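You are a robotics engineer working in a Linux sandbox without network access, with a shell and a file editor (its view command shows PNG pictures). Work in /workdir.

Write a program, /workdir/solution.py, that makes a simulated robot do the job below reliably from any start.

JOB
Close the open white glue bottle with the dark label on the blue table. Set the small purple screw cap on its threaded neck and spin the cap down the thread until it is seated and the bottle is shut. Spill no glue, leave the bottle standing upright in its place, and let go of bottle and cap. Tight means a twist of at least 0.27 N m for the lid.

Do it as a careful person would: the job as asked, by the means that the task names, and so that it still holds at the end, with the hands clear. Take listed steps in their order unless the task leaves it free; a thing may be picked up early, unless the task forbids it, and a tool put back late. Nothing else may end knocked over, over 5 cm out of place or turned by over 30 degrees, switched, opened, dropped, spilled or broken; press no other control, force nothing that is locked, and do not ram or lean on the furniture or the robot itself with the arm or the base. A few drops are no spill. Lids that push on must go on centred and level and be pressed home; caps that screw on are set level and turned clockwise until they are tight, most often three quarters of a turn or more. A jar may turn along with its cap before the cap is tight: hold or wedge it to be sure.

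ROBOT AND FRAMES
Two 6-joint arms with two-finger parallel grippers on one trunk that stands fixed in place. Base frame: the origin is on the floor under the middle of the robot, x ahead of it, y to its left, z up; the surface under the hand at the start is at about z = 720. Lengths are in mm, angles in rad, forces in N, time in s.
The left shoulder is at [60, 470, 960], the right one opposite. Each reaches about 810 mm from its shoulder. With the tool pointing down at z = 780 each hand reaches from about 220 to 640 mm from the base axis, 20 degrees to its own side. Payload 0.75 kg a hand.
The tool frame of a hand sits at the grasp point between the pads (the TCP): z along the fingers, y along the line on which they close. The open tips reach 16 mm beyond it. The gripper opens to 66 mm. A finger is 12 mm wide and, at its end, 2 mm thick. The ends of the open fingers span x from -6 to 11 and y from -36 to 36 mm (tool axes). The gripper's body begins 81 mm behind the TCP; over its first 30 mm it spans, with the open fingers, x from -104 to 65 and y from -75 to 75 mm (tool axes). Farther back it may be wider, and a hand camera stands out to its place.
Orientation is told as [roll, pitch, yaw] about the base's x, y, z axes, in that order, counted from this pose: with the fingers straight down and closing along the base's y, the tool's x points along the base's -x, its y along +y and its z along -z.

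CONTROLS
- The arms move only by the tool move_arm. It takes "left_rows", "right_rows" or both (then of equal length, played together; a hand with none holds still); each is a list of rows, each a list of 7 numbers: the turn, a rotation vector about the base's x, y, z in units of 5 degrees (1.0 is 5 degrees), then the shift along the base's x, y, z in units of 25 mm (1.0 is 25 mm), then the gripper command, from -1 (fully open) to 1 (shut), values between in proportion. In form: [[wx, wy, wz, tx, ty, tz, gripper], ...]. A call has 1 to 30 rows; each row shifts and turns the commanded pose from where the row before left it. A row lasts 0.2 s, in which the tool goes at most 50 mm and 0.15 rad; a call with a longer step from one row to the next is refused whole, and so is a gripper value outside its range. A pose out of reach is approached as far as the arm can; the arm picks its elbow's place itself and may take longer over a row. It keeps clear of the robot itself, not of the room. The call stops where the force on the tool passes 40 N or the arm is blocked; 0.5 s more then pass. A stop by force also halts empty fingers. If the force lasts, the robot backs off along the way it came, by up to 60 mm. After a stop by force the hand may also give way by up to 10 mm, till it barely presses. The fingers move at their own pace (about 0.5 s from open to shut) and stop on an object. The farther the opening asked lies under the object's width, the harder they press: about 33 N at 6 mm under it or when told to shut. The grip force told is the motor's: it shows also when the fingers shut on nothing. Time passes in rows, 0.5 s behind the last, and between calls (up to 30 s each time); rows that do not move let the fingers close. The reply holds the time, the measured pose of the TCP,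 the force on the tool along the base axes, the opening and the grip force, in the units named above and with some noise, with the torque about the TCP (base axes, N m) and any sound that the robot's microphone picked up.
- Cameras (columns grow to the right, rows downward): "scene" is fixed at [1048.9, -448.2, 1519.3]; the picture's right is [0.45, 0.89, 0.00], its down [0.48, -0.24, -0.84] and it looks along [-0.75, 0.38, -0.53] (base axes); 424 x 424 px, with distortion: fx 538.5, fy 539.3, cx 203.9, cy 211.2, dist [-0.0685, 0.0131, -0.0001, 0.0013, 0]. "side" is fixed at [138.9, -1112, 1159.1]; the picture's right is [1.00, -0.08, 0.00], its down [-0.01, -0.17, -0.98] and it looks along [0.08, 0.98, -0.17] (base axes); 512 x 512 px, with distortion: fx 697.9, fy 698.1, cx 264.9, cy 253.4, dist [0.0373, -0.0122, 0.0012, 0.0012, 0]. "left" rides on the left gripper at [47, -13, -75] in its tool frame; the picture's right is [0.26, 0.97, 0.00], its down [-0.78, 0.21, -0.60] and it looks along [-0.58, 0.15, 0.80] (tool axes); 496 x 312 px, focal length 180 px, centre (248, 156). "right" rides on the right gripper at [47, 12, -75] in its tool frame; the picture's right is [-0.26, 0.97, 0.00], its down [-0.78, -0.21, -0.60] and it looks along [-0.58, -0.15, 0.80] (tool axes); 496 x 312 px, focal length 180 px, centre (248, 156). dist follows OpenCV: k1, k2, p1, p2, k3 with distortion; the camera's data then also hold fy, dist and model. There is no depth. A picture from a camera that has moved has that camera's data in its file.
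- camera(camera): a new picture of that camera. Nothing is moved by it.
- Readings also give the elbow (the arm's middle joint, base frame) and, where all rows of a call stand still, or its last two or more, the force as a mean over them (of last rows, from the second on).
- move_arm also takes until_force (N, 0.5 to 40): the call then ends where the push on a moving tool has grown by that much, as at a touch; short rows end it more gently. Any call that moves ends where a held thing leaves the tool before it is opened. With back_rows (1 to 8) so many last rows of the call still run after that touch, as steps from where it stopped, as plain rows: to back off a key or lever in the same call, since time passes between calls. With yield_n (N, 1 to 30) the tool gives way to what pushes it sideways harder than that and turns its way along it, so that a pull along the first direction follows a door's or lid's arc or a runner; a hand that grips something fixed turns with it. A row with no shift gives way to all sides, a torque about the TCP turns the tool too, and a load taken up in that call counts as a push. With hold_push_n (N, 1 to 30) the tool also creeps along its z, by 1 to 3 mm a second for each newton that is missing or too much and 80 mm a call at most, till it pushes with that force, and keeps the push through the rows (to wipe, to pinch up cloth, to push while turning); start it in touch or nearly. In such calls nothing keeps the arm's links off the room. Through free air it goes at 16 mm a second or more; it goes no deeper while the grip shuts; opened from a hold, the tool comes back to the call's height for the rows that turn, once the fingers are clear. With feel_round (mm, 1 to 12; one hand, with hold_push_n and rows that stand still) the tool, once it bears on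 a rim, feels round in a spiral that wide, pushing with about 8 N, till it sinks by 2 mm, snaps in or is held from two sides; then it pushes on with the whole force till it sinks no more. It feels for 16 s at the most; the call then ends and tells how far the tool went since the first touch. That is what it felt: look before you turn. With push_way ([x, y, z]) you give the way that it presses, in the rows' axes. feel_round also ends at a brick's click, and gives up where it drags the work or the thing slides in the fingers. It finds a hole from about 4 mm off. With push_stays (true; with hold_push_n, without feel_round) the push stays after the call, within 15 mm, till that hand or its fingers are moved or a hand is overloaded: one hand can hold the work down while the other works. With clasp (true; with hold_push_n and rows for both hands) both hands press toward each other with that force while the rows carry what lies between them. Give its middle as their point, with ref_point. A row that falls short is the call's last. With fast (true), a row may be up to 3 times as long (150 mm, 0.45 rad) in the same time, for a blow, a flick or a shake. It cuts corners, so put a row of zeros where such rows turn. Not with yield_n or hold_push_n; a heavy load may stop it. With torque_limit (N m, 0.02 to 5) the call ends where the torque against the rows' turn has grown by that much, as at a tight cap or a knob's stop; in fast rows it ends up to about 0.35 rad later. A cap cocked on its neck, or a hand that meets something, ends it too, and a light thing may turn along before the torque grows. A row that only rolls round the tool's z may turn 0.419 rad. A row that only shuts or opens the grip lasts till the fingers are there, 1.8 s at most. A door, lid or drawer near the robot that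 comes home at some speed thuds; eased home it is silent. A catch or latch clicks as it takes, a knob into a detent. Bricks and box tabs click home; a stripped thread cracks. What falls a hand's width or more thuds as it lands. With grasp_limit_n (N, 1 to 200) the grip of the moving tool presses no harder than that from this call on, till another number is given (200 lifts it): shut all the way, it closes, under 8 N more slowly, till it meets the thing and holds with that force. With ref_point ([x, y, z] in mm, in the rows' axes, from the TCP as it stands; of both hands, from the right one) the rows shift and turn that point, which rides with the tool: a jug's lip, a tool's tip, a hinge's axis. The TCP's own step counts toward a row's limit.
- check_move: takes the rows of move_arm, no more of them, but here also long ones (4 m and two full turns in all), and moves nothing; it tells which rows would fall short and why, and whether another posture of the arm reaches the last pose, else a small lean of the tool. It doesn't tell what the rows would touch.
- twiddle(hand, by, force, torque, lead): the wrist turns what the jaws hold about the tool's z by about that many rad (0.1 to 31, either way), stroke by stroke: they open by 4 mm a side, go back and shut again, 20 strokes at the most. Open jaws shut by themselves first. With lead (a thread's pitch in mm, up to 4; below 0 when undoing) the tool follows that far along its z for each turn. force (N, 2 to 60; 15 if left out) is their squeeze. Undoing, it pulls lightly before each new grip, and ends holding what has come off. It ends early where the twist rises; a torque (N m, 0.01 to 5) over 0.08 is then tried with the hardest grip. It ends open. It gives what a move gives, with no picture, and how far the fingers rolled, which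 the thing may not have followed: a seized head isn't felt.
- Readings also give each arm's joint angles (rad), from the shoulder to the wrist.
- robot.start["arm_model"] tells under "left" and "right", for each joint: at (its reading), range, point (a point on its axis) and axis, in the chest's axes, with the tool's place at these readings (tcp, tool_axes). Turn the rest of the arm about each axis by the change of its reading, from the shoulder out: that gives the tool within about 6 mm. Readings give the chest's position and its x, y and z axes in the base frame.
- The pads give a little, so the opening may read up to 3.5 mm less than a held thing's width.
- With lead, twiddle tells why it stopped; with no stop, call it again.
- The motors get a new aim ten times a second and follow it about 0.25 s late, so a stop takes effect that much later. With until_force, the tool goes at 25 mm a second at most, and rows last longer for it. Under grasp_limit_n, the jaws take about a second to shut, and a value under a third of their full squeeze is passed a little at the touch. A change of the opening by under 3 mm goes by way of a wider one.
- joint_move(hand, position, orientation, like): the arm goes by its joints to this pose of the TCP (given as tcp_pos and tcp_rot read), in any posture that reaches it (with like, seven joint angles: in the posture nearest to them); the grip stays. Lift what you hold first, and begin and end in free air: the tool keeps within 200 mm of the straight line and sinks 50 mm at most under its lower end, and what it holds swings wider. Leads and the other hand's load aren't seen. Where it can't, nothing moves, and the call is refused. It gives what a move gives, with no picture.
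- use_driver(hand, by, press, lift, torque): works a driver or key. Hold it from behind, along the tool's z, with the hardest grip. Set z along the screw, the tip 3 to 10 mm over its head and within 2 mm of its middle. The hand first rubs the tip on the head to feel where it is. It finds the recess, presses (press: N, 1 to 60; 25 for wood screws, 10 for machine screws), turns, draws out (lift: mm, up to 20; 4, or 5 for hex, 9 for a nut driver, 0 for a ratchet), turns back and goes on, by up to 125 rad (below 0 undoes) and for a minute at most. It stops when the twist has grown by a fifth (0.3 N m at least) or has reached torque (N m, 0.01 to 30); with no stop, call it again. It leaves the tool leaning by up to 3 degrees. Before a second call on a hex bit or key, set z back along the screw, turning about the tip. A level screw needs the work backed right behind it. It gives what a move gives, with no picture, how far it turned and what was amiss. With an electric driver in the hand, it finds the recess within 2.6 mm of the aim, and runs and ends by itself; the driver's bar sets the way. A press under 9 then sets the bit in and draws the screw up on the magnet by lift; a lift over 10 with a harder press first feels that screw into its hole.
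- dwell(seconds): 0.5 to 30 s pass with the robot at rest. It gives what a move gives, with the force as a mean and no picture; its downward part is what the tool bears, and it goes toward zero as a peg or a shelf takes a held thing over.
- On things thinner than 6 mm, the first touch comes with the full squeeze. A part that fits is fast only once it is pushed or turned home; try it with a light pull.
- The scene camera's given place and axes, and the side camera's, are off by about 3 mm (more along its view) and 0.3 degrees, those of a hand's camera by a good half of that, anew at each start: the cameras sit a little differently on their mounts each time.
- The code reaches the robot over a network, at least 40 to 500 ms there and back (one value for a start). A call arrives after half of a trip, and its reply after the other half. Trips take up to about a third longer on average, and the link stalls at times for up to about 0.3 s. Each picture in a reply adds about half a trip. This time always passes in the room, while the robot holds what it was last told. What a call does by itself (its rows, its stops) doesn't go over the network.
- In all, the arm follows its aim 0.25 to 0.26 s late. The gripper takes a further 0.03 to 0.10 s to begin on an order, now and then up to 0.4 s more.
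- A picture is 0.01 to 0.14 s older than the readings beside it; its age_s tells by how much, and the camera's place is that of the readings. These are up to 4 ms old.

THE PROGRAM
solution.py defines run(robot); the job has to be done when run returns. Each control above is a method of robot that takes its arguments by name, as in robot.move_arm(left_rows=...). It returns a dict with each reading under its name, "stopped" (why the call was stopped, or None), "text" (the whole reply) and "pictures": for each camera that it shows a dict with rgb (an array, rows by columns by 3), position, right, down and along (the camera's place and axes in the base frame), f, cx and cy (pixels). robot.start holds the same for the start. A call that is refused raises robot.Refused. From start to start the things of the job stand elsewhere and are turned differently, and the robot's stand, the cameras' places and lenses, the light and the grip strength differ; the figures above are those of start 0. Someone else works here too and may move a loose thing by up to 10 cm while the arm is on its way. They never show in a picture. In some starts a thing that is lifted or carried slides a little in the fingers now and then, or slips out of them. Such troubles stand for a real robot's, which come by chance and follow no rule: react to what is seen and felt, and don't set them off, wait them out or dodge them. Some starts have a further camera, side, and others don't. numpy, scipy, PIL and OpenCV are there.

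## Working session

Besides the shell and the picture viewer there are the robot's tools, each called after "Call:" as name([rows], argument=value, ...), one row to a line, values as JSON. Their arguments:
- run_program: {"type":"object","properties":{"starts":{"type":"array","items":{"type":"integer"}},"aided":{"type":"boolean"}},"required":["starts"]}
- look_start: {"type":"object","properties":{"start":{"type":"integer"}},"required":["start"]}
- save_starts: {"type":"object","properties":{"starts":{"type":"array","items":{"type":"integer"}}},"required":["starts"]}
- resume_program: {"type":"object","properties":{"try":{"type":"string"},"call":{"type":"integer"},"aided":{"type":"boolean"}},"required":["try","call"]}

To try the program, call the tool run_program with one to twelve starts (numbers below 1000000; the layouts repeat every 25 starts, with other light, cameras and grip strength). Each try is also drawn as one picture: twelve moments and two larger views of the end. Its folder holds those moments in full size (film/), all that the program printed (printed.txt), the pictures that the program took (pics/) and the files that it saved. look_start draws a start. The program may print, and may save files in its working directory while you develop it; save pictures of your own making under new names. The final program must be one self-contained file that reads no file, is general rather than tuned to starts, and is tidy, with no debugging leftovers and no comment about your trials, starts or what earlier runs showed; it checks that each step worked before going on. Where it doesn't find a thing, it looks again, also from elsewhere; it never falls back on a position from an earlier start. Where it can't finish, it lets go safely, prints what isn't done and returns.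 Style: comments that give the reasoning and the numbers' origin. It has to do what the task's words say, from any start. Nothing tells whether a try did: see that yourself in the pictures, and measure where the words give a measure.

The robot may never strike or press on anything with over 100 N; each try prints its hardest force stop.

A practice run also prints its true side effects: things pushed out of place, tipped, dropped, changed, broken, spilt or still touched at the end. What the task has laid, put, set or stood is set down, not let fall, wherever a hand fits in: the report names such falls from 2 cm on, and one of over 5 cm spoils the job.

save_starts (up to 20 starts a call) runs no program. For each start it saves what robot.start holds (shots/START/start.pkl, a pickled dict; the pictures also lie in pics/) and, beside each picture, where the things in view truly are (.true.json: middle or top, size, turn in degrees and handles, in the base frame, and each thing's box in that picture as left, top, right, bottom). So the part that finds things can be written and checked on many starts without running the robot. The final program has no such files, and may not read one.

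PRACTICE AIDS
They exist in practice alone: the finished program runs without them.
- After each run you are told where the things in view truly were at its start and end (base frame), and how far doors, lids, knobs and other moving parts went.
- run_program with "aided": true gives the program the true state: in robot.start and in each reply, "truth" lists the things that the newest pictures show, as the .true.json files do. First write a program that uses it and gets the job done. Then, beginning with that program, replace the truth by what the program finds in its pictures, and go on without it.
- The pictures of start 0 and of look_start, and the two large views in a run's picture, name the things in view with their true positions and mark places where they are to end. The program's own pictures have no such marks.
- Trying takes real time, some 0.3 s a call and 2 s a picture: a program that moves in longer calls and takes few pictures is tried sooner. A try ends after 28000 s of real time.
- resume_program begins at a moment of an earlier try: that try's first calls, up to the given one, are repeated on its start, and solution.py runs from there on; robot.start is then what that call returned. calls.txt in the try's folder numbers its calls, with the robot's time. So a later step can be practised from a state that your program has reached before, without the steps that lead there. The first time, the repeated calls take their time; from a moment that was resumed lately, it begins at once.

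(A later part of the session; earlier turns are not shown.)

```bash
cd /workdir; cat src/p5.py
```

```text
# ---------------------------------------------------------------- the job

# Where each hand looks from at first (x, y to its own side, z, heading inward, dip): high over all that
# stands on the table, and turned and tipped enough to tell the joints' errors from the camera's.
SURVEY = [(300, 260, 1070, 0, 90), (420, 250, 1040, 120, 90), (470, 120, 1070, 35, 62),
          (320, 110, 1030, -20, 90), (300, 240, 1060, 50, 80)]
# Other places to look from, for a thing that is hidden or has rolled away. Both lists end out of the other hand's way.
SEARCH = [(430, 350, 1030, -30, 70), (480, 180, 1030, 10, 55), (260, 90, 1030, 70, 90), (300, 240, 1060, 0, 90)]
PARK = (300, 240, 1060)
PITCH = 3.5             # mm for each turn, from how the hand sinks with the cap
THREAD = 1.5 * np.pi    # three quarters of a turn; the seal begins to drag 0.5 rad before their end
ROLL = 2.75             # the wrist rolls 3.05 rad either way, so one stroke can cover the whole thread
# N m above the idle wrist's reading: the 0.27 asked for and three times the noise. Where the pads
# slip before that, many readings are at hand and less room will do.
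TIGHT, TIGHT_SLIPPING = 0.39, 0.31
TURNING_GRIP = 26       # N; the pads then slip at about 0.55 N m, which spares the thread


class Scout:
    """Moves the free hands about above the table, and keeps track of the bottle and the cap by sight."""

    def __init__(self, robot):
        self.link = Link(robot)
        self.arms = self.link.arms
        self.holder, self.turner = self.arms.values()
        self.fixed = {}             # the fixed cameras' true poses
        self.bottle = self.cap = None

    def other(self, arm):
        return self.turner if arm is self.holder else self.holder

    def travel(self, arm, goal, splits=2):
        """Goes from one high posture to another; in parts, where one swing would stray too far and is refused."""
        start = arm.joints()
        try:
            stopped = arm.swing(goal) and arm.swing(goal)
        except self.link.robot.Refused:
            note("refused", start, goal)
            line = np.linspace(start, goal, int(np.abs(goal - start).max() / 0.08) + 4)
            if splits:
                middle = max(line[len(line) // 3:-(len(line) // 3)], key=lambda q: abs(q[4]))
                for end in (middle, goal):
                    self.travel(arm, end, splits - 1)
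            stopped = not splits and arm.follow(line[1:])
        if stopped:
            raise GiveUp(f"the {arm.side} arm is held up on its way")

    def high_pose(self, arm, x, y, z, heading, dip):
        side = np.sign(arm.shoulder[1])
        return Pose([x, side * y, z], tool_axes(-side * heading * DEG, dip * DEG))

    def watch(self, arm, target):
        """Parks a free hand on its own side so that its camera, which looks out over the tips, sees a place."""
        way = target - self.high_pose(arm, *PARK, 0, 90).p
        dip = np.clip(np.arctan2(75 - way[2], length(way[:2]) + 47) + 22 * DEG, 55 * DEG, 90 * DEG)
        pose = Pose(target - way, tool_axes(bearing(way), dip))
        if pose.off(arm.pose()) > 20:
            self.travel(arm, arm.postures(pose)[0])

    def fixed_views(self):
        views = [self.link.view(name) for name in self.link.start["pictures"] if name not in self.arms]
        for view in views:
            view.pose = self.fixed.get(view.name, view.told)
        return views

    def views(self):
        return self.fixed_views() + [arm.look() for arm in self.arms.values()]

    def sweep(self, stations):
        views = []
        for arm in self.arms.values():
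            arm.withdraw()
            self.travel(arm, arm.postures(self.high_pose(arm, *stations[0]))[0])
        for arm in self.arms.values():
            views.append(arm.look())
            for station in stations[1:]:
                self.travel(arm, arm.postures(self.high_pose(arm, *station))[0])
                views.append(arm.look())
        return self.fixed_views() + views

    def search(self, find, views, name):
        pose = find(views) or find(self.sweep(SEARCH)) or find(self.sweep(SURVEY))
        if not pose:
            raise GiveUp(f"{name} is nowhere to be seen")
        return pose

    def survey(self):
        """Learns the arms' errors, finds the bottle and the cap, and gives what else is on the table."""
        views = self.sweep(SURVEY)
        if not register(views, self.arms):
            views += [view for view in self.sweep(SEARCH) if view.name in self.arms]
            if not register(views, self.arms):
                raise GiveUp("the hands' pictures of the table can't be matched, so the hands can't be aimed")
        self.fixed = {view.name: view.pose for view in views if view.name not in self.arms}
        self.bottle = stood(self.search(find_bottle, views, "the standing bottle"))
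        self.cap = self.search(find_cap, views, "the cap")
        note("found", bottle=self.bottle, cap=self.cap)
        return Room(views, self.bottle, self.cap)

    def see_bottle(self, within=8):
        """Whether the bottle stands within so many mm and degrees of where it should; if so, that is refined."""
        pose, score = confirm_bottle(self.views(), self.bottle, np.r_[10, 10, STANDING[2:5], 5 * DEG])
        note("see", score, bottle=pose)
        if not pose or pose.off(self.bottle) > within:
            return False
        self.bottle = stood(pose)
        return True

    def seek_bottle(self):
        """Finds the bottle anew, with both hands off it."""
        for arm in self.arms.values():
            arm.withdraw()
            self.watch(arm, self.bottle.p)
        pose = self.search(find_bottle, self.views(), "the standing bottle")
        self.bottle = upright(pose.p, self.bottle.yaw + wrap(pose.yaw - self.bottle.yaw, np.pi))
        note("sought", bottle=self.bottle)

    def see_cap(self, covered):
        """Whether the cap is on the table as it was seen; if so, that is refined. Once a hand covers it from
        most cameras, standing can't be told from lying any more."""
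        views = self.views()
        cap, _ = confirm_cap(views, self.cap, reaches=(14, 8, 5, 3, 2)) if covered else read_cap(views, self.cap.p)
        note("see", cap=cap)
        if not cap or length(cap.p - self.cap.p) > 10 or cap.z @ self.cap.z < np.cos(12 * DEG):
            return False
        self.cap = cap
        return True


class Job(Scout):
    def __init__(self, robot):
        super().__init__(robot)
        self.planners = []
        self.home = None            # where the bottle belongs
        self.taken_from = None      # where the level hand first took it
        self.turned = 0.0           # rad that the cap has been turned on the thread
        self.twists = []            # the torque after each step of that
        self.on_neck = self.tight = self.back = False

    def choose(self, ask, trouble):
        """What the careful planner answers, else the bolder one. With no answer it gives up, if `trouble` is given."""
        answer = next(filter(None, map(ask, self.planners)), None)
        if trouble and not answer:
            raise GiveUp(trouble)
        return answer

    def caps(self):
        return [] if self.on_neck else [placed(CAP_BALLS, self.cap)]

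    # ------------------------------------------------------------ the bottle

    def grip_bottle(self, arm, hand, width, above=None):
        """Takes the bottle with this grip, coming from a posture `above` unless the hand is round it already.
        It looks before each step. Where that fails, the hand ends up high and the bottle is found anew."""
        grip, before = self.bottle.inverse() @ hand, self.bottle
        self.watch(self.other(arm), self.bottle.p)
        if above is not None:
            self.travel(arm, above)
        arm.grip(OPEN)
        for share in (0,) if above is None else (1, 0.55, 0.12, 0):
            if not self.see_bottle():
                self.seek_bottle()
                if not self.taken_from:     # someone else has given it a new place
                    self.home = self.home.plus(self.bottle.minus(before))
                return False
            hand = self.bottle @ grip
            if arm.go(hand.toward(arm.way_up(hand)[0], share), step=14):
                break
            note("step", hand.off(arm.pose()), arm=arm)
        else:
            if arm.settle(hand, 3.5) < 6 and arm.pinch(width) and self.see_bottle(12):
                note("gripped", arm=arm)
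                return True
        self.seek_bottle()
        return False

    def carry(self, arm, goal, width):
        """Carries the held bottle toward a standing pose, sets it down and lets go; or tells that there is no way.
        It looks every 100 mm, and sets the bottle down early if it has slid in the fingers."""
        stops = self.choose(lambda plan: plan.route(arm, arm.joints(), self.bottle, goal, self.caps()), None)
        if not stops:
            return False
        grip = self.bottle.inverse() @ arm.pose()
        hands = [stop.shifted(CARRY_LIFT * UP) @ grip for stop in stops]
        self.watch(self.other(arm), stops[len(stops) // 2].p)
        arm.laden = True
        arm.go(hands[0], step=4)
        arm.settle(hands[0], 4)
        note("lifted", arm=arm)
        for first in range(1, len(hands), 5):
            stopped = not arm.holds(width) or arm.go(*hands[first:first + 5], step=9)
            expected = arm.pose() @ grip.inverse()
            seen, score = confirm_bottle(self.views(), expected, LOOSE)
            note("leg", score, seen and seen.off(expected), bottle=seen, arm=arm)
            if stopped or not seen or seen.off(expected) > 6:
                goal, grip = stood(seen or expected), (seen or expected).inverse() @ arm.pose()
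                break
        if arm.holds(width):
            arm.set_down(goal @ grip)
        self.bottle = goal
        note("set down", arm=arm, bottle=self.bottle)
        arm.let_go()
        note("let go", arm=arm)
        if not self.see_bottle(20):
            self.seek_bottle()
        return True

    def move_by_top(self, goal):
        """Takes the bottle by its neck, or its tight cap, and stands it as `goal`."""
        arm, hand, above = self.choose(lambda plan: plan.top_move(self.bottle, goal, self.caps()),
                                       "neither hand can turn the bottle where it stands")
        note("by top", arm.side, bottle=goal)
        width = CAP_WIDTH if self.on_neck else NECK_WIDTH
        if self.grip_bottle(arm, hand, width, above):
            self.carry(arm, goal, width)
            arm.withdraw()

    def hold_bottle(self, suits=lambda plan, q: True):
        """Ends with the bottle standing in the level left hand."""
        arm = self.holder
        if arm.holds(BOTTLE_THICKNESS) and self.see_bottle(20):
            return
        for _ in range(8):
            heading = bearing(arm.pose().z)
            hand, above = side_grip(self.bottle, heading + wrap(self.bottle.yaw - heading, np.pi)), None
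            if hand.off(arm.pose()) > 30:
                arm.withdraw()
                stand, way = self.choose(lambda plan: plan.hold_step(self.bottle, self.caps(), partial(suits, plan)),
                                         "the bottle stands where no hand can hold it")
                if stand:
                    self.move_by_top(stand)
                    continue
                hand, above = arm.pose_at(way[0]), way[1]
                note("hold", way[0] / DEG)
            place = self.bottle
            if self.grip_bottle(arm, hand, BOTTLE_THICKNESS, above):
                self.taken_from = self.taken_from or place
                return
        raise GiveUp("the bottle could not be taken")

    def bring_to_work(self):
        """Ends with the bottle standing, held, where the right hand can fetch the cap and turn it. It was let
        go after its way there, so it is upright and its neck at a known height."""
        def spot(plan, q):
            return plan.work_spot(self.bottle, q, self.cap)

        for _ in range(10):
            self.hold_bottle(spot)
            goal = self.choose(lambda plan: spot(plan, self.holder.joints()), "there is no place where both hands can work")
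            if goal is self.bottle:
                # A hand at rest creeps on the way it last went, so its last move is a light push onto the table.
                self.holder.go(self.holder.pose().shifted(-1.5 * UP), touching=True)
                return
            note("work spot", bottle=goal)
            self.carry(self.holder, goal, BOTTLE_THICKNESS)
        raise GiveUp("the bottle keeps slipping")

    def stand_bottle(self, goal):
        """Takes the bottle to a place with the level hand, as far as there is a way, and leaves it."""
        for _ in range(10):
            if self.bottle.off(goal) < 10:
                break
            self.hold_bottle()
            if not self.carry(self.holder, goal, BOTTLE_THICKNESS):
                break
        self.holder.withdraw()

    # ------------------------------------------------------------ the cap

    def seek_cap(self):
        """Finds the cap anew: on the neck, where it may have slipped, or on the table."""
        self.turner.withdraw()
        self.watch(self.turner, upright((self.cap.p + self.bottle.p) / 2).p)
        views = self.views()
        cap, _ = confirm_cap(views, upright(self.bottle.p, 0, CAP_ON_THREAD))
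        self.on_neck = bool(cap)
        self.cap = cap or self.search(find_cap, views, "the cap")
        note("sought", self.cap.z, cap=self.cap)

    def grip_cap(self, arm, hand, above):
        """Shuts a hand on the cap, looking before each step down. Gives the cap's pose in the hand, or None."""
        self.travel(arm, above)
        arm.grip(CAP_OPENING)
        for share in (1, 0.2, 0):
            if not self.see_cap(covered=share < 1):
                return None
            hand = cap_grip(self.cap.p, hand.R)
            if arm.go(hand.toward(arm.way_up(hand)[0], share), step=10 + 10 * share):
                return None
        if arm.settle(hand, 3.5) > 6 or not arm.pinch(CAP_WIDTH):
            return None
        cap, _ = confirm_cap([arm.look()], self.cap, reaches=(6, 4, 2, 1.5))
        held = arm.pose().inverse() @ (cap or self.cap)
        note("cap gripped", held.p, cap=cap, arm=arm)
        return Pose(held.p * [1, 0, 1], held.R)     # the jaws have centred it

    def ready_cap(self):
        """Ends with the cap standing on its rim in the right hand's reach. One that fell is tipped and moved."""
        for _ in range(8):
            if stands(self.cap) and any(self.planners[0].cap_grips(self.cap)):
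                return
            if self.taken_from and self.bottle.p[1] < 80:
                self.hold_bottle()
                self.stand_bottle(self.choose(lambda plan: plan.side_spot(self.bottle, self.holder.joints(), self.cap),
                                              None) or self.bottle)
            self.holder.withdraw()
            arm, hand, above, poses = self.choose(lambda plan: plan.cap_step(self.cap, self.bottle),
                                                  "the cap is where no hand can get at it")
            self.watch(self.other(arm), self.cap.p)
            held = self.grip_cap(arm, hand, above)
            if held and not arm.go(*poses[:-1], step=15) and arm.holds(CAP_WIDTH):
                self.cap = cap_in(poses[-1], held)
                arm.set_down(self.cap @ held.inverse())
            arm.withdraw()
            self.watch(arm, self.cap.p)
            self.seek_cap()
        raise GiveUp("the cap could not be stood on its rim")

    def see_neck(self, view):
        """The bottle's pose, as its mouth and outline show it to the hand above; or None."""
        spread = np.array([8, 8, 0.3, 0.7 * DEG, 0.7 * DEG, 4 * DEG])
        pose, whole = fit_shape([view], BOTTLE_FROM_ABOVE, self.bottle, spread)
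        mouth, rim = fit_shape([view], BOTTLE_FROM_ABOVE[1:], pose, np.array([3, 3, 0.1, 1e-4, 1e-4, 1e-4]), (2.5, 1.5))
        note("body", whole, bottle=pose)
        note("mouth", rim, bottle=mouth)
        return mouth if rim[0] > 0.5 else pose if whole[0] > 0.35 else None

    def set_cap_on(self, held):
        """Lowers the held cap over the neck till it rests on the thread. Tells whether it does."""
        arm = self.turner
        # The cap turns with the arm's waist on its way, so that the wrist stays as it is.
        yaw = (arm.pose() @ held).yaw + bearing(self.bottle.p - arm.shoulder) - bearing(self.cap.p - arm.shoulder)

        def hand_for(place, height):
            return upright(place, yaw, height) @ held.inverse()

        def height():
            return (arm.pose() @ held).p[2] - TABLE_Z

        on_rim = NECK_TOP + CAP_HALF
        for aside in (8, 8, 20, 8):     # mm that the cap is held away from the camera, to uncover the mouth
            over = hand_for(self.bottle.p, OVER_NECK_Z - CAP_GRIP_HEIGHT - TABLE_Z)
            arm.go(over.shifted(-aside * over.R[:, 0]), step=18)
            if not arm.holds(CAP_WIDTH):
                return False
            view = arm.look()
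            cap, _ = confirm_cap([view], arm.pose() @ held, np.repeat([3, 0.1 * DEG], 3))
            note("in hand", cap and (arm.pose().inverse() @ cap).minus(held), cap=cap)
            neck = self.see_neck(view)
            if not (cap and neck):
                continue
            held, top = arm.pose().inverse() @ cap, neck @ (NECK_TOP * UP)
            # Each joint's friction is led past anew in each step, so the last ones end within a millimetre.
            for above, step in ((12, 10), (7, 5), (3, 5)):
                arm.go(hand_for(top, on_rim + above), step=step)
            note("above", (arm.pose() @ held).p - top, arm=arm)
            if not arm.holds(CAP_WIDTH):
                return False
            arm.go(hand_for(top, on_rim - 8), step=3, touching=True)
            note("enter", (arm.pose() @ held).p - top, arm=arm)
            if height() > on_rim - 4 and arm.holds(CAP_WIDTH):
                arm.play([arm.row()] * 4, hold_push_n=4, feel_round=6)
                note("felt", height(), arm=arm)
            if CAP_ON_THREAD + 3 < height() < on_rim - 4 and arm.holds(CAP_WIDTH):
                arm.go(hand_for((arm.pose() @ held).p, CAP_ON_THREAD - 1), step=4, touching=True)
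            note("on", height(), arm=arm)
            if height() < CAP_ON_THREAD + 8 and length(((arm.pose() @ held).p - top)[:2]) < 10:
                self.cap = arm.pose() @ held
                return True
            arm.go(arm.pose().shifted(30 * UP), step=8)
        return False

    def bring_cap(self):
        """Tries once to take the cap and set it on the neck."""
        arm, q = self.turner, self.holder.joints()
        hand, above = self.choose(lambda plan: next(plan.cap_grips(self.cap, plan.round_work(self.bottle, q, 0)), None),
                                  "the hand can't get at the cap")
        held = self.grip_cap(arm, hand, above)
        if held:
            hand = arm.pose()
            arm.go(*arm.way_up(hand), step=15)
            self.on_neck = arm.holds(CAP_WIDTH) and self.set_cap_on(held)
            if arm.holds(CAP_WIDTH) and not self.on_neck:
                arm.go(*arm.way_up(hand)[::-1], step=15)
                arm.set_down(hand)
        if not self.on_neck:
            self.seek_cap()

    # ------------------------------------------------------------ the thread

    def grip_on_neck(self, roll, force):
        """Takes the cap on the neck anew: level, centred, and with the wrist rolled to `roll`."""
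        arm = self.turner
        arm.withdraw()
        self.cap = upright(self.cap.p, 0, CAP_ON_THREAD - PITCH * np.clip(self.turned, 0, THREAD) / (2 * np.pi))
        hand = Pose(self.cap.p + 4 * UP, tool_axes(bearing(self.cap.p - arm.shoulder) - roll, 90 * DEG))
        self.travel(arm, arm.postures(arm.way_up(hand)[-1])[0])
        arm.grip(CAP_OPENING)
        for above, reaches in ((45, (12, 8, 5, 3)), (12, (5, 3, 1.5))):
            arm.go(hand.shifted(above * UP), step=10)
            cap, _ = confirm_cap([arm.look()], self.cap, reaches=reaches)
            note("wound", cap=cap, arm=arm)
            if not cap:
                return False
            self.cap, hand = cap, Pose([*cap.p[:2], hand.p[2]], hand.R)
        for above in (5, 0):
            arm.go(hand.shifted(above * UP), step=5)
        note("at cap", hand.minus(arm.pose())[:3], arm=arm)
        return arm.pinch(CAP_WIDTH, force)

    def twirl(self, way):
        """Rolls the gripped cap clockwise (way 1) or back (-1) as far as the wrist goes, pausing after each step."""
        arm = self.turner
        q, hand, stroke = arm.joints(), arm.pose(), 0.0
        arm.go(hand.shifted(-3 * UP), touching=True)        # a few newtons, so that the thread takes
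        lead = arm.aim - q
        while way * q[5] < ROLL and arm.holds(CAP_WIDTH) and self.holder.holds(BOTTLE_THICKNESS):
            aims = []
            # One row of 0.14 rad adds about 0.13 N m once the seal drags, so the end is felt for row by row.
            for _ in range(3 if self.turned < THREAD - 1 else 1):
                stroke += way * 0.14
                self.turned += way * 0.14
                q = arm.solve(hand.turned(-stroke * UP).shifted(-PITCH * stroke / (2 * np.pi) * UP), q)
                aims.append(q + lead)
            if arm.command(aims):
                return
            note("turn %.2f" % self.turned, arm=arm)
            yield

    def binds(self, slipping):
        """Measures the twist, and tells whether it is that of a tight cap."""
        readings = [self.turner.reading("torque")[2]]
        while len(readings) < 3 and readings[0] > 0.25:
            self.link.call("dwell", seconds=0.5)
            readings.append(self.turner.reading("torque")[2])
        self.twists.append(np.mean(readings))
        # The wrist's own friction shows in the first 2 rad, where the cap runs free.
        twists = np.array(self.twists) - np.clip(np.median(self.twists[:5]), 0.02, 0.2)
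        note("twist", twists[-1])
        return twists[-1] > TIGHT or (slipping and twists[-5:].min() > TIGHT_SLIPPING)

    def screw(self):
        """Turns the cap down, stroke by stroke, till it is tight or turns out not to be on the neck."""
        self.turned, self.twists = 0.0, []
        for stroke in range(6):
            if not self.holder.holds(BOTTLE_THICKNESS):
                self.turner.withdraw()
                self.hold_bottle()
            if not self.grip_on_neck(-ROLL, 200 if stroke else TURNING_GRIP):
                self.seek_cap()
                if not self.on_neck:
                    return
            elif any(self.binds(stroke > 0) for _ in self.twirl(1)):
                if self.turned > THREAD - 1.2:
                    self.tight = True
                    return
                # It binds too soon, so it sits askew: back it off past the thread's start, and begin anew.
                if self.grip_on_neck(ROLL, 200) and any(self.turned < -0.8 for _ in self.twirl(-1)):
                    self.turned, self.twists = 0.0, []
        raise GiveUp("the cap does not come tight")

    # ------------------------------------------------------------ the whole

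    def close_bottle(self):
        room = self.survey()
        self.planners = [Planner(self.holder, self.turner, room, care) for care in (1, 0.5)]
        self.home = self.bottle
        for _ in range(8):
            if not self.on_neck:
                self.ready_cap()
                self.bring_to_work()
                self.bring_cap()
            if self.on_neck:
                self.screw()
            if self.tight:
                return
        raise GiveUp("the cap could not be set on the neck")

    def put_back(self):
        """Stands the bottle in its place, turned as it was."""
        self.turner.withdraw()
        if self.taken_from:
            self.stand_bottle(self.taken_from)
        for _ in range(6 if self.home else 0):
            if self.bottle.off(self.home) < 12:
                break
            self.move_by_top(self.home)

    def last_look(self):
        """With both hands clear, checks that the bottle stands in its place with the cap on it."""
        if self.home:
            self.seek_bottle()
            self.back = self.bottle.off(self.home) < 25
            self.seek_cap()


def run(robot):
    job = Job(robot)
    # Whatever a step leaves undone, the later ones still put the bottle back and let go.
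    for step in (job.close_bottle, job.put_back, job.turner.withdraw, job.holder.withdraw, job.last_look):
        try:
            step()
        except (GiveUp, robot.Refused) as why:
            print(f"Could not go on: {why}.")
    undone = [text for text, done in (("the cap is not on the bottle", job.on_neck), ("the cap is not tight", job.tight),
                                      ("the bottle was not seen standing in its place", job.back)) if not done]
    print("Not done: " + "; ".join(undone) + "." if undone else "The bottle is shut and stands in its place.")
```

```bash
cd /workdir; cat src/p2.py; cat src/tail.py src/tail_fault.py
```

```text
# ---------------------------------------------------------------- the arms

JOINTS = [0, 1, 3, 4, 5, 6]     # the third of the seven readings is a dummy
OPEN = 66.0
# A joint only moves once its command is this far (rad) from it, down and up in its reading: friction sets the
# band's width and sag its middle. Measured as command less reading after slow moves each way.
LEAD = np.array([[-3.5, -10, -13, -3, -6, -4], [3, 6, 2, 4, 2, 4]]) / 1000
# The shoulder bears the arm, so its band grows with each mm that the wrist is out, and with the bottle's weight.
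LEAD_PER_MM, LEAD_LADEN = np.array([-0.075, -0.026]) / 1000, np.array([-11, -3]) / 1000
# The big joints' bands are refined from each miss, at these rates and by no more than this.
LEAD_LEARNING, LEAD_SPREAD = np.array([0.3, 0.7, 0.3, 0, 0, 0]), np.array([1.5, 14, 5, 0, 0, 0]) / 1000
# The links reach 606 mm to the wrist. Nearer to that, friction alone can read as the 40 N that stop a move.
WRIST_REACH = 580.0
# The hand as balls (x, y, z, radius in tool axes): rail, own camera, the second camera housing, wrist.
HAND_BALLS = np.array([(x, y, -90, 17) for x in (-15, 10) for y in (-62, -40, -14, 14, 40, 62)]
                      + [(48, 8, -81, 15), (48, -8, -81, 15), (-88, 8, -120, 28), (-88, -8, -120, 28)]
                      + [(-50, 0, -130, 18), (-5, 0, -122, 33), (0, 0, -160, 33), (0, 0, -200, 33)], float)
# One finger, with y counted from its pad.
FINGER_BALLS = np.array([(0, 1, 10, 6), (0, 2, -3, 8), (7, 5, -22, 9), (-7, 5, -22, 9),
                         (15, 12, -52, 14), (-15, 12, -52, 14)], float)


class Link:
    """The robot, and its newest readings."""

    def __init__(self, robot):
        self.robot, self.start, self.last = robot, robot.start, robot.start
        self.arms = {side: Arm(self, side) for side in ("left", "right")}

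    def call(self, name, **arguments):
        reply = getattr(self.robot, name)(**arguments)
        if "t" in reply:
            self.last = reply
        return reply

    def view(self, camera):
        return View(camera, self.call("camera", camera=camera)["pictures"][camera])


class Arm:
    """One arm. `q` are joint angles as read; poses are true ones, as far as `errors` knows how the readings are off."""

    def __init__(self, link, side):
        self.link, self.side = link, side
        model = link.start["arm_model"][side]
        _, shoulder, elbow, _, wrist, _ = np.array(model["point"])[JOINTS]
        self.shoulder = shoulder + link.start["chest position"]
        self.upper, self.fore, self.hand = length(elbow - shoulder), length(wrist - elbow), length(model["tcp"] - wrist)
        # The elbow sits ahead of the upper arm's line by this angle, and the left arm counts its rolls the other way.
        self.kink = np.arcsin((elbow - shoulder) @ np.cross(model["axis"][1], UP) / self.upper) - model["at"][1]
        sense = np.sign(model["axis"][0][2])
        self.senses = np.array([sense, 1, 1, sense, 1, sense])
        self.range = np.array(model["range"])[JOINTS]
        self.mount = self.read_pose().inverse() @ View(side, link.start["pictures"][side]).told
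        self.errors = np.zeros(len(ERROR_SPREAD))
        self.opening = OPEN
        self.laden = False
        self.lead_change = np.zeros_like(LEAD)
        self.aim = self.joints()    # the motors' command, which is never read back: we keep count of it

    def reading(self, name):
        return self.link.last[f"{self.side}_{name}"]

    def read_pose(self):
        axes = Rotation.from_euler("xyz", self.reading("tcp_rot")).as_matrix() @ tool_axes(0, 90 * DEG)
        return Pose(self.reading("tcp_pos"), axes)

    def chain(self, q):
        """The tool's pose as it would be read at these angles, the elbow and the wrist."""
        waist, shoulder, bend, twist, nod, roll = q * self.senses
        swing = turn(waist * UP)
        elbow = self.shoulder + swing @ turn([0, shoulder + self.kink, 0])[:, 2] * self.upper
        forearm = swing @ turn([0, shoulder + bend, 0])
        wrist = elbow + forearm[:, 2] * self.fore
        R = forearm @ turn(twist * UP) @ turn([0, nod, 0]) @ turn(roll * UP)
        return Pose(wrist + R[:, 2] * self.hand, R), elbow, wrist

    def invert(self, pose):
        """The two sets of angles, with the wrist bent either way, that read as this pose."""
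        x, y, z = pose.p - self.hand * pose.z - self.shoulder
        cosine = (x * x + y * y + z * z - self.upper ** 2 - self.fore ** 2) / (2 * self.upper * self.fore)
        waist, bend = np.arctan2(y, x), np.arccos(np.clip(cosine, -1, 1))
        lean = np.arctan2(np.hypot(x, y), z) - np.arctan2(np.sin(bend), self.upper / self.fore + np.cos(bend))
        M = (turn(waist * UP) @ turn([0, lean + bend, 0])).T @ pose.R
        nod = np.arccos(np.clip(M[2, 2], -1, 1))
        return [self.senses * [waist, lean - self.kink, bend + self.kink, np.arctan2(way * M[1, 2], way * M[0, 2]),
                               way * nod, np.arctan2(way * M[2, 1], -way * M[2, 0])] for way in (1, -1)]

    def joints(self):
        """The pose is read more finely than the angles, so they are taken from it."""
        read = np.array(self.reading("joint angles"))[JOINTS]
        return min(self.invert(self.read_pose()), key=lambda q: length(q - read))

    def pose_at(self, q, errors=None):
        errors = self.errors if errors is None else errors
        return self.chain(q + errors[:6])[0].shifted(errors[6:9])

    def pose(self):
        return self.pose_at(self.joints())

    def camera_at(self, q, errors=None):
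        errors = self.errors if errors is None else errors
        return self.pose_at(q, errors) @ self.mount.plus(errors[9:])

    def postures(self, goal):
        return [q - self.errors[:6] for q in self.invert(goal.shifted(-self.errors[6:9]))]

    def solve(self, goal, near):
        return min(self.postures(goal), key=lambda q: length(q - near))

    def stretch(self, pose):
        return length(pose.p - self.hand * pose.z - self.shoulder)

    def ease(self, q):
        """0 at a joint's end, at the straight wrist (where two joints line up) or at full stretch; over 1 well clear."""
        reach = self.upper + self.fore
        return min(np.min([q - self.range[:, 0], self.range[:, 1] - q]) / 0.12, abs(q[4]) / 0.3,
                   (reach - self.stretch(self.pose_at(q))) / (reach - WRIST_REACH))

    def raised(self, pose, height):
        """The same pose at another height, drawn in toward the shoulder where the arm is too short for it."""
        pose = pose.shifted((height - pose.p[2]) * UP)
        x, y, z = pose.p - self.hand * pose.z - self.shoulder
        excess = np.hypot(x, y) - np.sqrt((WRIST_REACH - 8) ** 2 - z * z)
        return pose.shifted(-max(excess, 0) * unit(np.array([x, y, 0])))

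    def way_up(self, hand):
        """From a grip: up till the fingers are free, and on till the whole hand is 55 mm above the bottle."""
        free, top = (110, 1000) if hand.z[2] > -0.3 else (50, 965)      # a level hand, a steep one
        return [self.raised(hand, max(hand.p[2], min(height, top))) for height in (hand.p[2] + free, top)]

    def balls(self, q, opening=OPEN):
        """The arm as balls; the fingers' come first."""
        tool, elbow, wrist = self.chain(q + self.errors[:6])
        finger = FINGER_BALLS + [0, opening / 2, 0, 0]
        hand = np.vstack([finger, finger * [1, -1, 1, 1], HAND_BALLS])
        links = np.vstack([np.linspace(wrist, elbow, 8)[1:], np.linspace(elbow, self.shoulder, 7)[1:-2]])
        return np.c_[np.vstack([tool @ hand[:, :3], links]) + self.errors[6:9], np.r_[hand[:, 3], [30] * len(links)]]

    def look(self):
        view = self.link.view(self.side)
        view.q = self.joints()
        view.pose = self.camera_at(view.q)
        return view

    def line(self, goals, step=25.0, start=None):
        """Joint angles along straight lines through the goals, `step` mm (or as many quarter degrees) apart."""
        q = self.joints() if start is None else start
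        origin, path = self.pose_at(q), []
        for goal in goals:
            way = goal.minus(origin)
            count = int(max(length(way[:3]), 4 * length(way[3:]) / DEG) / step) + 1
            for share in np.arange(1, count + 1) / count:
                q = self.solve(origin.toward(goal, share), q)
                path.append(q)
            origin = goal
        return path

    def row(self, step=np.zeros(6)):
        return [*map(float, step[3:] / (5 * DEG)), *map(float, step[:3] / 25), 1 - 2 * self.opening / OPEN]

    def play(self, rows, **options):
        """Runs rows, with a still one behind them since the arm trails. Tells what stopped them, if anything."""
        rows = rows + [self.row()]
        for first in range(0, len(rows), 30):
            stopped = self.link.call("move_arm", **{self.side + "_rows": rows[first:first + 30]}, **options)["stopped"]
            if stopped or "feel_round" in options:
                self.recount()
                return stopped
        return None

    def recount(self):
        """A stop resets both arms' commands to where they are; the idle one keeps what makes up for its sag."""
        for arm in self.link.arms.values():
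            arm.aim = arm.joints() + (arm is not self) * arm.band(arm.joints()).mean(0)

    def command(self, aims, **options):
        """Takes the motors' command through these angles."""
        rows = []
        for aim in aims:
            step = self.chain(aim)[0].minus(self.chain(self.aim)[0])
            parts = int(max(length(step[:3]) / 48, length(step[3:]) / 0.145)) + 1
            rows += [self.row(step / parts)] * parts
            self.aim = aim
        return self.play(rows, **options)

    def band(self, q):
        band = LEAD + self.lead_change
        band[:, 1] += LEAD_PER_MM * length((self.chain(q)[2] - self.shoulder)[:2]) + LEAD_LADEN * self.laden
        return band

    def follow(self, path, touching=False):
        """Takes the joints themselves through these angles, by leading each past its friction."""
        before = self.joints()
        lead, travel, aims = self.aim - before, np.zeros(6), []
        for q in path:
            travel = np.where((q - before) * travel < 0, 0, travel) + q - before
            driven = np.array([-travel, travel]) > 0.0012       # less is under one count of the encoders
            band = self.band(q)
            lead = np.select(driven, band, lead.clip(*band))
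            aims.append(q + lead)
            before = q
        stopped = self.command(aims)
        if not (stopped or touching):
            self.lead_change += LEAD_LEARNING * driven * (before - self.joints())
            self.lead_change = self.lead_change.clip(-LEAD_SPREAD, LEAD_SPREAD)
        return stopped

    def go(self, *goals, step=25.0, touching=False):
        return self.follow(self.line(goals, step), touching)

    def settle(self, goal, within):
        """Corrects a small miss, and tells what is left of it."""
        for _ in range(3):
            if goal.off(self.pose()) < within or self.go(goal, step=10):
                break
        return goal.off(self.pose())

    def swing(self, q):
        """Goes by the joints, in free air. Unlike rows, this gets safely past the straight wrist."""
        pose = self.chain(q)[0]
        angles = Rotation.from_matrix(pose.R @ tool_axes(0, 90 * DEG).T).as_euler("xyz")
        stopped = self.link.call("joint_move", hand=self.side, position=pose.p.tolist(), orientation=angles.tolist(),
                                 like=np.insert(q, 2, 0.0).tolist())["stopped"]
        self.aim = min(self.invert(pose), key=lambda aim: length(aim - self.joints()))
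        if stopped:
            self.recount()
        return stopped

    def grip(self, opening, force=200):
        self.opening = opening
        self.play([self.row()], grasp_limit_n=force)

    def holds(self, width):
        """Whether the shut fingers stand on a thing of this width. The pads give, and it may sit a little askew."""
        return self.opening == 0 and width - 6 < self.reading("gripper_width") < width + 3

    def pinch(self, width, force=200):
        """Shuts gently first, so that the thing is centred and not knocked, then firmly."""
        self.grip(0, 7)
        self.grip(0, force)
        return self.holds(width)

    def set_down(self, end):
        """Lowers what is held till it bears on the table. The hand's height is known to about 1.5 mm."""
        self.go(end.shifted(4 * UP), step=6)
        self.go(end.shifted(-1.5 * UP), step=3, touching=True)

    def let_go(self):
        """Opens a little first, so that a leaning thing is still guided while it rights itself."""
        if self.opening == 0:
            self.laden, width = False, self.reading("gripper_width")
            self.follow([self.joints()])        # takes back any push, so that the hand won't spring
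            for more in (6, 24):
                self.grip(min(width + more, OPEN))

    def withdraw(self):
        self.let_go()
        way = self.way_up(self.pose())
        if way[-1].p[2] > self.pose().p[2] + 15 and self.go(*way, step=14) and self.go(way[-1], step=8):
            raise GiveUp(f"the {self.side} hand is caught on something")

import sys,time; sys.path.insert(0,'/workdir/src')
from dev import devrun
ROBOT=None; T0=time.time()
def note(*a,arm=None,**k):
    o=''
    for n,name,h in(('bottle','glue bottle',86.5),('cap','lid',0)):
        if n in k:
            P=k[n];t=ROBOT.truth(name)
            if P is None:o+=' %s None'%n+(' true %s'%t['centre'] if t else '');continue
            c=P@[0,0,h];o+=' %s %s y%.0f t%.1f'%(n,c,P.yaw/DEG,P.tilt/DEG)
            if t:o+=' ERR %s'%(c-t['centre'])+(' y%.0f'%wrap(P.yaw/DEG-t['yaw'],180) if h else '')+' tt%d'%t['tilt']
    s=' '.join('%.2f'%x if isinstance(x,float) else str(x) for x in a)+o
    if arm: ROBOT.show(arm,s+' |')
    else: print('#%d %.0fs'%(len(ROBOT.log)-1,time.time()-T0),s)
real_run=run
def main(robot):
    global ROBOT; ROBOT=robot
    real_run(robot)
def run(robot): devrun(main,robot)

import sys,time; sys.path.insert(0,'/workdir/src')
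from dev import devrun
ROBOT=None; T0=time.time()
def note(*a,arm=None,**k):
    o=''
    for n,name,h in(('bottle','glue bottle',86.5),('cap','lid',0)):
        if n in k:
            P=k[n];t=ROBOT.truth(name)
            if P is None:o+=' %s None'%n+(' true %s'%t['centre'] if t else '');continue
            c=P@[0,0,h];o+=' %s %s y%.0f t%.1f'%(n,c,P.yaw/DEG,P.tilt/DEG)
            if t:o+=' ERR %s'%(c-t['centre'])+(' y%.0f'%wrap(P.yaw/DEG-t['yaw'],180) if h else '')+' tt%d'%t['tilt']
    s=' '.join('%.2f'%x if isinstance(x,float) else str(x) for x in a)+o
    if arm: ROBOT.show(arm,s+' |')
    else: print('#%d %.0fs'%(len(ROBOT.log)-1,time.time()-T0),s)
real_run=run
def main(robot):
    global ROBOT; ROBOT=robot
    real_run(robot)
def run(robot): devrun(main,robot)

def spoil(job,invert):
    plan=job.planners[0]; avoid=[swollen(placed(BOTTLE_BALLS,job.bottle),10)]
    for k in range(5):
        t=time.time(); arm,hand,above,poses=plan.cap_step(job.cap,job.bottle) if k else next(plan.cap_tips(job.cap,avoid)); note('plan',time.time()-t,arm.side,hand.z,poses[-1].z,poses[-1].p)
        job.watch(job.other(arm),job.cap.p)
        job.see_cap=lambda covered: Job.see_cap(job,True)
        held=job.grip_cap(arm,hand,above); del job.see_cap
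        if held and not arm.go(*poses[:-1],step=15) and arm.holds(CAP_WIDTH):
            job.cap=cap_in(poses[-1],held); arm.set_down(job.cap@held.inverse()); note('down',job.cap.z,arm=arm)
        want=job.cap.z*(1 if k else -1)
        arm.withdraw(); note('up',arm=arm); job.watch(arm,job.cap.p); job.seek_cap()
        if not lies(job.cap) or not invert: break
        if job.cap.z@want<0: job.cap=job.cap.turned(np.pi*UP)

import fcntl
def pop_fault():
    with open('/workdir/faults.txt','r+') as f:
        fcntl.flock(f,fcntl.LOCK_EX); L=f.read().split('\n'); f.seek(0); f.truncate(); f.write('\n'.join(L[1:])); return L[0].split()
plain_run=real_run
def faulty(robot):
    F=pop_fault(); print('FAULTS',F)
    def due(name):
        if name in F: F.remove(name); print('   FAULT',name); return True
    def drop(arm): arm.grip(50); arm.grip(0)
    go=Arm.go; survey=Job.survey; ready=Job.ready_cap
    def go2(arm,*goals,**k):
        if arm.holds(CAP_WIDTH) and arm.side=='right' and not arm.laden:
            z=arm.pose().p[2]
            if z<760 and goals[-1].p[2]>900 and due('droplow'): go(arm,goals[0]); drop(arm); return 'dropped'
            if z>940 and goals[-1].p[2]>940 and due('drophigh'): go(arm,arm.pose().toward(goals[0],.3)); drop(arm); return 'dropped'
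            if 935<z<955 and goals[-1].p[2]<935 and due('dropneck'): drop(arm); return 'dropped'
            if 910<z<925 and k.get('touching') and due('dropenter'): drop(arm); return 'dropped'
        if arm.laden and k.get('step')==9 and due('slipbottle'):
            go(arm,goals[0]); arm.grip(66); go(arm,arm.pose().shifted(-55*arm.pose().z)); arm.grip(0); return 'dropped'
        return go(arm,*goals,**k)
    def survey2(job):
        room=survey(job)
        if due('movebottle'): job.bottle=upright(job.bottle.p+[-30,-50,0],job.bottle.yaw+.3)
        if due('nudgebottle'): job.bottle=upright(job.bottle.p+25*job.bottle.R[:,0],job.bottle.yaw)
        if due('movecap'): job.cap=job.cap.shifted([-40,-50,0])
        return room
    def ready2(job):
        if due('invert'): spoil(job,True)
        ready(job)
    Arm.go=go2; Job.survey=survey2; Job.ready_cap=ready2
    plain_run(robot)
real_run=faulty
```

```bash
cd /workdir; cat src/p1.py
```

```text
from functools import partial
from itertools import chain, product

import numpy as np
import cv2
from scipy import ndimage
from scipy.optimize import least_squares
from scipy.spatial.transform import Rotation

TABLE_Z = 720.0
UP = np.array([0.0, 0.0, 1.0])
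DEG = np.pi / 180


class GiveUp(Exception):
    """The job cannot go on; the text says why."""


def turn(vector):
    return cv2.Rodrigues(np.asarray(vector, float))[0]


def turn_of(matrix):
    return Rotation.from_matrix(matrix).as_rotvec()


def length(vector):
    return float(np.linalg.norm(vector))


def unit(vector):
    return vector / np.linalg.norm(vector, axis=-1, keepdims=True)


def turn_between(a, b):
    """The shortest turn (a rotation vector) that takes direction a to direction b."""
    axis = np.cross(a, b)
    return axis * np.arctan2(length(axis), a @ b) / max(length(axis), 1e-9)


def bearing(vector):
    return np.arctan2(vector[1], vector[0])


def wrap(angle, period=2 * np.pi):
    return (angle + period / 2) % period - period / 2


class Pose:
    """A place p and axes R (as columns)."""

    def __init__(self, p, R):
        self.p, self.R = np.array(p, float), np.array(R, float)

    def __matmul__(self, other):
        if isinstance(other, Pose):
            return Pose(self.p + self.R @ other.p, self.R @ other.R)
        return self.p + np.asarray(other, float) @ self.R.T

    def inverse(self):
        return Pose(-self.p @ self.R, self.R.T)

    def shifted(self, by):
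        return Pose(self.p + by, self.R)

    def turned(self, vector, about=None):
        about, R = self.p if about is None else about, turn(vector)
        return Pose(about + R @ (self.p - about), R @ self.R)

    def toward(self, other, share):
        return Pose(self.p + share * (other.p - self.p), turn(share * turn_of(other.R @ self.R.T)) @ self.R)

    def minus(self, other):
        return np.r_[self.p - other.p, turn_of(self.R @ other.R.T)]

    def plus(self, step):
        return Pose(self.p + step[:3], turn(step[3:]) @ self.R)

    def off(self, other):
        """How far two poses are apart, in mm or degrees, whichever is more."""
        way = self.minus(other)
        return max(length(way[:3]), length(way[3:]) / DEG)

    @property
    def z(self):
        return self.R[:, 2]

    @property
    def yaw(self):
        return bearing(self.R[:, 0])

    @property
    def tilt(self):
        return length(turn_between(UP, self.z))


def tool_axes(heading, dip):
    """Fingers that point along `heading` and `dip` below the level, closing on a level line."""
    return turn(heading * UP) @ turn([0, dip - np.pi / 2, 0]) @ np.diag([-1.0, 1.0, -1.0])


# ---------------------------------------------------------------- pictures and the table's pattern

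# The table is mapped in 2 mm cells, about what a pixel covers, over all that the hands can reach.
CELL, MAP_CORNER, MAP_SHAPE = 2.0, np.array([140.0, -560.0]), (400, 560)
# How far a fixed camera may be from where it is said to be, in its own axes: most along its view.
FIXED_CAMERA_SPREAD = np.array([2, 2, 8] + [0.2 * DEG] * 3)
# An arm's errors: offsets of the three big joints and of the three wrist joints (these make up the
# stated 2 to 6 degrees), a shift of its foot, and a shift and a turn of its camera on the mount.
ERROR_SPREAD = np.repeat([0.6 * DEG, 3 * DEG, 1.5, 1.7, 0.17 * DEG], 3)


def is_blue(rgb):
    r, g, b = np.moveaxis(rgb, -1, 0)
    return (b - r > 0.2 * b + 12) & (g > r) & (b > g + 15)


def is_pale(rgb):
    return (rgb.min(-1) > 70) & (np.ptp(rgb, axis=-1) < 0.3 * rgb.max(-1))


def is_purple(rgb):
    r, g, b = np.moveaxis(rgb, -1, 0)
    return (r - g > 1 + 0.08 * r) & (b - g > 18) & (b > r - 5)


class View:
    """A picture without lens distortion, and the best guess of its camera's pose."""

    def __init__(self, name, picture):
        self.name = name
        # The given centre counts from the picture's edge, OpenCV from the first pixel's middle.
        self.K = np.array([[picture["f"], 0, picture["cx"] - 0.5],
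                           [0, picture.get("fy", picture["f"]), picture["cy"] - 0.5], [0, 0, 1]])
        rgb = np.ascontiguousarray(picture["rgb"], np.float32)
        if "dist" in picture:
            maps = cv2.initUndistortRectifyMap(self.K, np.array(picture["dist"], float), None, self.K,
                                               rgb.shape[1::-1], cv2.CV_32FC1)
            rgb = cv2.remap(rgb, *maps, cv2.INTER_CUBIC, borderMode=cv2.BORDER_REPLICATE).clip(0, 255)
        self.rgb = rgb
        axes = np.array([picture["right"], picture["down"], picture["along"]], float).T
        self.pose = self.told = Pose(picture["position"], Rotation.from_matrix(axes).as_matrix())
        self.smooth = cv2.GaussianBlur(rgb, (0, 0), 0.8)
        self.blue = is_blue(self.smooth)

    def project(self, points):
        seen = (np.atleast_2d(points) - self.pose.p) @ self.pose.R @ self.K.T
        return np.where(seen[:, 2:] > 1, seen[:, :2] / np.maximum(seen[:, 2:], 1.0), -1e4)

    def shows(self, mask, points):
        """Whether a mask is set at each point's pixel; never for points out of the picture."""
        u, v = np.round(self.project(points)).T
        within = (u >= 0) & (v >= 0) & (u < mask.shape[1]) & (v < mask.shape[0])
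        return within & mask[(v * within).astype(int), (u * within).astype(int)]

    def rays(self, pixels):
        pixels = np.atleast_2d(pixels)
        return unit(np.c_[pixels, np.ones(len(pixels))] @ np.linalg.inv(self.K).T @ self.pose.R.T)

    def at_height(self, pixels, z):
        rays = self.rays(pixels)
        return self.pose.p + rays * (z - self.pose.p[2]) / np.minimum(rays[:, 2:], -1e-3)

    def flatten(self):
        """Lays the table's part of the picture out on the map: its pattern, and a weight for each cell."""
        eye, R = self.pose.p, self.pose.R
        x0, y0 = MAP_CORNER - eye[:2]
        dz, half = TABLE_Z - eye[2], CELL / 2
        homography = self.K @ R.T @ np.array([[0, half, x0 - half / 2], [half, 0, y0 - half / 2], [0, 0, dz]])

        def warp(image):
            fine = cv2.warpPerspective(image, homography, (2 * MAP_SHAPE[1], 2 * MAP_SHAPE[0]),
                                       flags=cv2.INTER_LINEAR | cv2.WARP_INVERSE_MAP)
            return cv2.resize(fine, MAP_SHAPE[::-1], interpolation=cv2.INTER_AREA)

        rows, columns = np.ogrid[:MAP_SHAPE[0], :MAP_SHAPE[1]]
        depth = (x0 + CELL * rows) * R[0, 2] + (y0 + CELL * columns) * R[1, 2] + dz * R[2, 2]
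        pixel_mm = np.sqrt(np.maximum(depth, 1) ** 3 / abs(dz)) / self.K[0, 0]
        bare = cv2.erode(self.blue.astype(np.float32), np.ones((5, 5)), borderValue=0)
        valid = ((warp(bare) > 0.99) & (depth > 10) & (pixel_mm < 4.5)).astype(np.float32)

        def blur(image, sigma):
            return cv2.GaussianBlur(image * valid, (0, 0), sigma) / (cv2.GaussianBlur(valid, (0, 0), sigma) + 1e-6)

        # Blue often saturates, so red and green carry the pattern. A band pass of the
        # logarithm drops exposure, shading and grain.
        tone = warp(np.log(self.rgb @ np.float32([0.45, 0.45, 0.1]) + 10))
        pattern = blur(tone, 0.9) - blur(tone, 4)
        self.pattern = valid * pattern / np.sqrt(blur(pattern ** 2, 6) + 0.006 ** 2)
        self.weight = (valid / (pixel_mm ** 2 + 2)).astype(np.float32)


def mosaic(views):
    weight = sum(view.weight for view in views)
    return sum(view.pattern * view.weight for view in views) / (weight + 1e-9), weight


def match_patches(view, pattern, weight, reach, half=14, least=0.45):
    """Table points in a flattened view, and where another pattern shows them within `reach` cells."""
    shared = cv2.blur(((view.weight > 0) & (weight > 0)).astype(np.float32), (2 * half + 1,) * 2)
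    wide, found = half + reach, []
    for i in range(wide, MAP_SHAPE[0] - wide, 15):
        for j in range(wide, MAP_SHAPE[1] - wide, 15):
            if shared[i, j] < 0.7:
                continue
            score = cv2.matchTemplate(pattern[i - wide:i + wide + 1, j - wide:j + wide + 1],
                                      view.pattern[i - half:i + half + 1, j - half:j + half + 1], cv2.TM_CCORR_NORMED)
            _, best, _, (v, u) = cv2.minMaxLoc(score)
            if best > least and 0 < min(u, v) and max(u, v) < 2 * reach:
                before, after = score[[u - 1, u], [v, v - 1]], score[[u + 1, u], [v, v + 1]]
                du, dv = 0.5 * (before - after) / (before + after - 2 * best - 1e-9)
                found.append([[i, j], [i + u - reach + du, j + v - reach + dv]])
    cells = np.reshape(found, (-1, 2, 2))
    points = np.concatenate([MAP_CORNER + CELL * cells, np.full((len(cells), 2, 1), TABLE_Z)], 2)
    return points[:, 0], points[:, 1]


def align_roughly(view, pattern, weight):
    """Turns a hand's view so that most of its patches fall on the map. 6 degrees are some 30 cells."""
    view.flatten()
    here, there = (unit(points - view.pose.p) for points in match_patches(view, pattern, weight, 30, 18, 0.25))
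    if len(here) < 8:
        return False

    def best_turn(chosen):
        U, _, Vt = np.linalg.svd(there[chosen].T @ here[chosen] + 1e-3 * np.eye(3))
        return U @ np.diag([1, 1, np.linalg.det(U @ Vt)]) @ Vt

    pairs = np.random.default_rng(0).integers(len(here), size=(300, 2))
    agree = max((np.linalg.norm(here @ best_turn(pair).T - there, axis=1) < 0.015 for pair in pairs), key=np.sum)
    if agree.sum() < max(8, 0.25 * len(here)):
        return False
    view.pose = Pose(view.pose.p, best_turn(agree) @ view.pose.R)
    view.flatten()
    return True


def table_hits(pose, rays):
    """Where camera rays meet the table, and how that moves with a small step of the camera's pose."""
    rays = rays @ pose.R.T
    arms = rays * (TABLE_Z - pose.p[2]) / rays[:, 2:]
    slide = np.zeros((len(rays), 2, 3))
    slide[:, :, :2] = np.eye(2)
    slide[:, :, 2] = -rays[:, :2] / rays[:, 2:]
    return (pose.p + arms)[:, :2], np.concatenate([slide, np.cross(arms[:, None], slide)], 2)


def calibrate(views, arms, reach, scatter):
    """Moves all cameras at once till they agree on the table's pattern, and fits the arms' errors to that.

    `reach` (cells) is how far apart the views may still be, `scatter` (mm) how well a match should fit.
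    Gives each view's count of good matches."""
    links = []
    for i, a in enumerate(views):
        for j, b in enumerate(views[:i]):
            in_a, in_b = match_patches(a, b.pattern, b.weight, reach)
            if len(in_a) > 3:
                links.append((i, j, a.pose.inverse() @ in_a, b.pose.inverse() @ in_b))
    of_view = np.arange(6 * len(views)).reshape(-1, 6)
    of_arm = dict(zip(arms, of_view.size + np.arange(2 * len(ERROR_SPREAD)).reshape(2, -1)))
    size = of_view.size + 2 * len(ERROR_SPREAD)

    def add(unknowns, rates, miss, weights):
        normal[np.ix_(unknowns, unknowns)] += rates.T * weights @ rates
        slope[unknowns] += rates.T * weights @ miss

    for _ in range(8):
        normal, slope, counts = np.zeros((size, size)), np.zeros(size), np.zeros(len(views))
        for side, arm in arms.items():
            add(of_arm[side], np.eye(len(ERROR_SPREAD)), arm.errors, ERROR_SPREAD ** -2)
        for own, view in zip(of_view, views):
            if view.name in arms:
                arm = arms[view.name]
                expected = arm.camera_at(view.q)
                rates = [arm.camera_at(view.q, arm.errors + step).minus(expected) / 1e-4
                         for step in 1e-4 * np.eye(len(ERROR_SPREAD))]
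                # Play and sag leave about half a millimetre and a tenth of a degree unexplained.
                add(np.r_[own, of_arm[view.name]], np.c_[np.eye(6), -np.transpose(rates)],
                    view.pose.minus(expected), np.repeat([0.5, 0.1 * DEG], 3) ** -2)
            else:
                axes = np.kron(np.eye(2), view.told.R.T)
                add(own, axes, axes @ view.pose.minus(view.told), FIXED_CAMERA_SPREAD ** -2)
        for i, j, rays_a, rays_b in links:
            (hit_a, by_a), (hit_b, by_b) = table_hits(views[i].pose, rays_a), table_hits(views[j].pose, rays_b)
            miss = hit_a - hit_b
            trust = 1 / (1 + (miss ** 2).sum(1) / scatter ** 2) ** 2
            # Patches overlap and are used in many pairs, so some ten matches count as one.
            add(np.r_[of_view[i], of_view[j]], np.concatenate([by_a, -by_b], 2).reshape(-1, 12), miss.ravel(),
                np.repeat(trust, 2) / scatter ** 2 / 10)
            counts[[i, j]] += trust.sum()
        step = -np.linalg.solve(normal, slope)
        for own, view in zip(of_view, views):
            view.pose = view.pose.plus(step[own])
        for side, arm in arms.items():
            arm.errors = arm.errors + step[of_arm[side]]
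    return counts


def register(views, arms):
    """Brings all views into one frame and learns the arms' errors. Tells whether both arms had enough to go by."""
    fixed, hands = ([view for view in views if (view.name in arms) == moving] for moving in (False, True))
    for view in views:
        view.flatten()
    # The fixed cameras start the map; if they show too little of the pattern, a hand's view does.
    for known in (fixed, hands[:1]):
        for view in 2 * hands:
            if view not in known and align_roughly(view, *mosaic(known)):
                known.append(view)
        if len(known) > len(views) / 2:
            break
    for group, reach, scatter in ((known, 8, 5), (views, 6, 2), (views, 3, 1)):
        counts = calibrate(group, arms, reach, scatter)
        for view in hands:
            view.pose = arms[view.name].camera_at(view.q)
        for view in views:
            view.flatten()
    note("calibrated", len(known), counts, *[np.r_[a.errors[:6] / DEG, a.errors[6:12]] for a in arms.values()])
    return all(sum(view.name == side and count > 30 for view, count in zip(views, counts)) >= 3 for side in arms)
```

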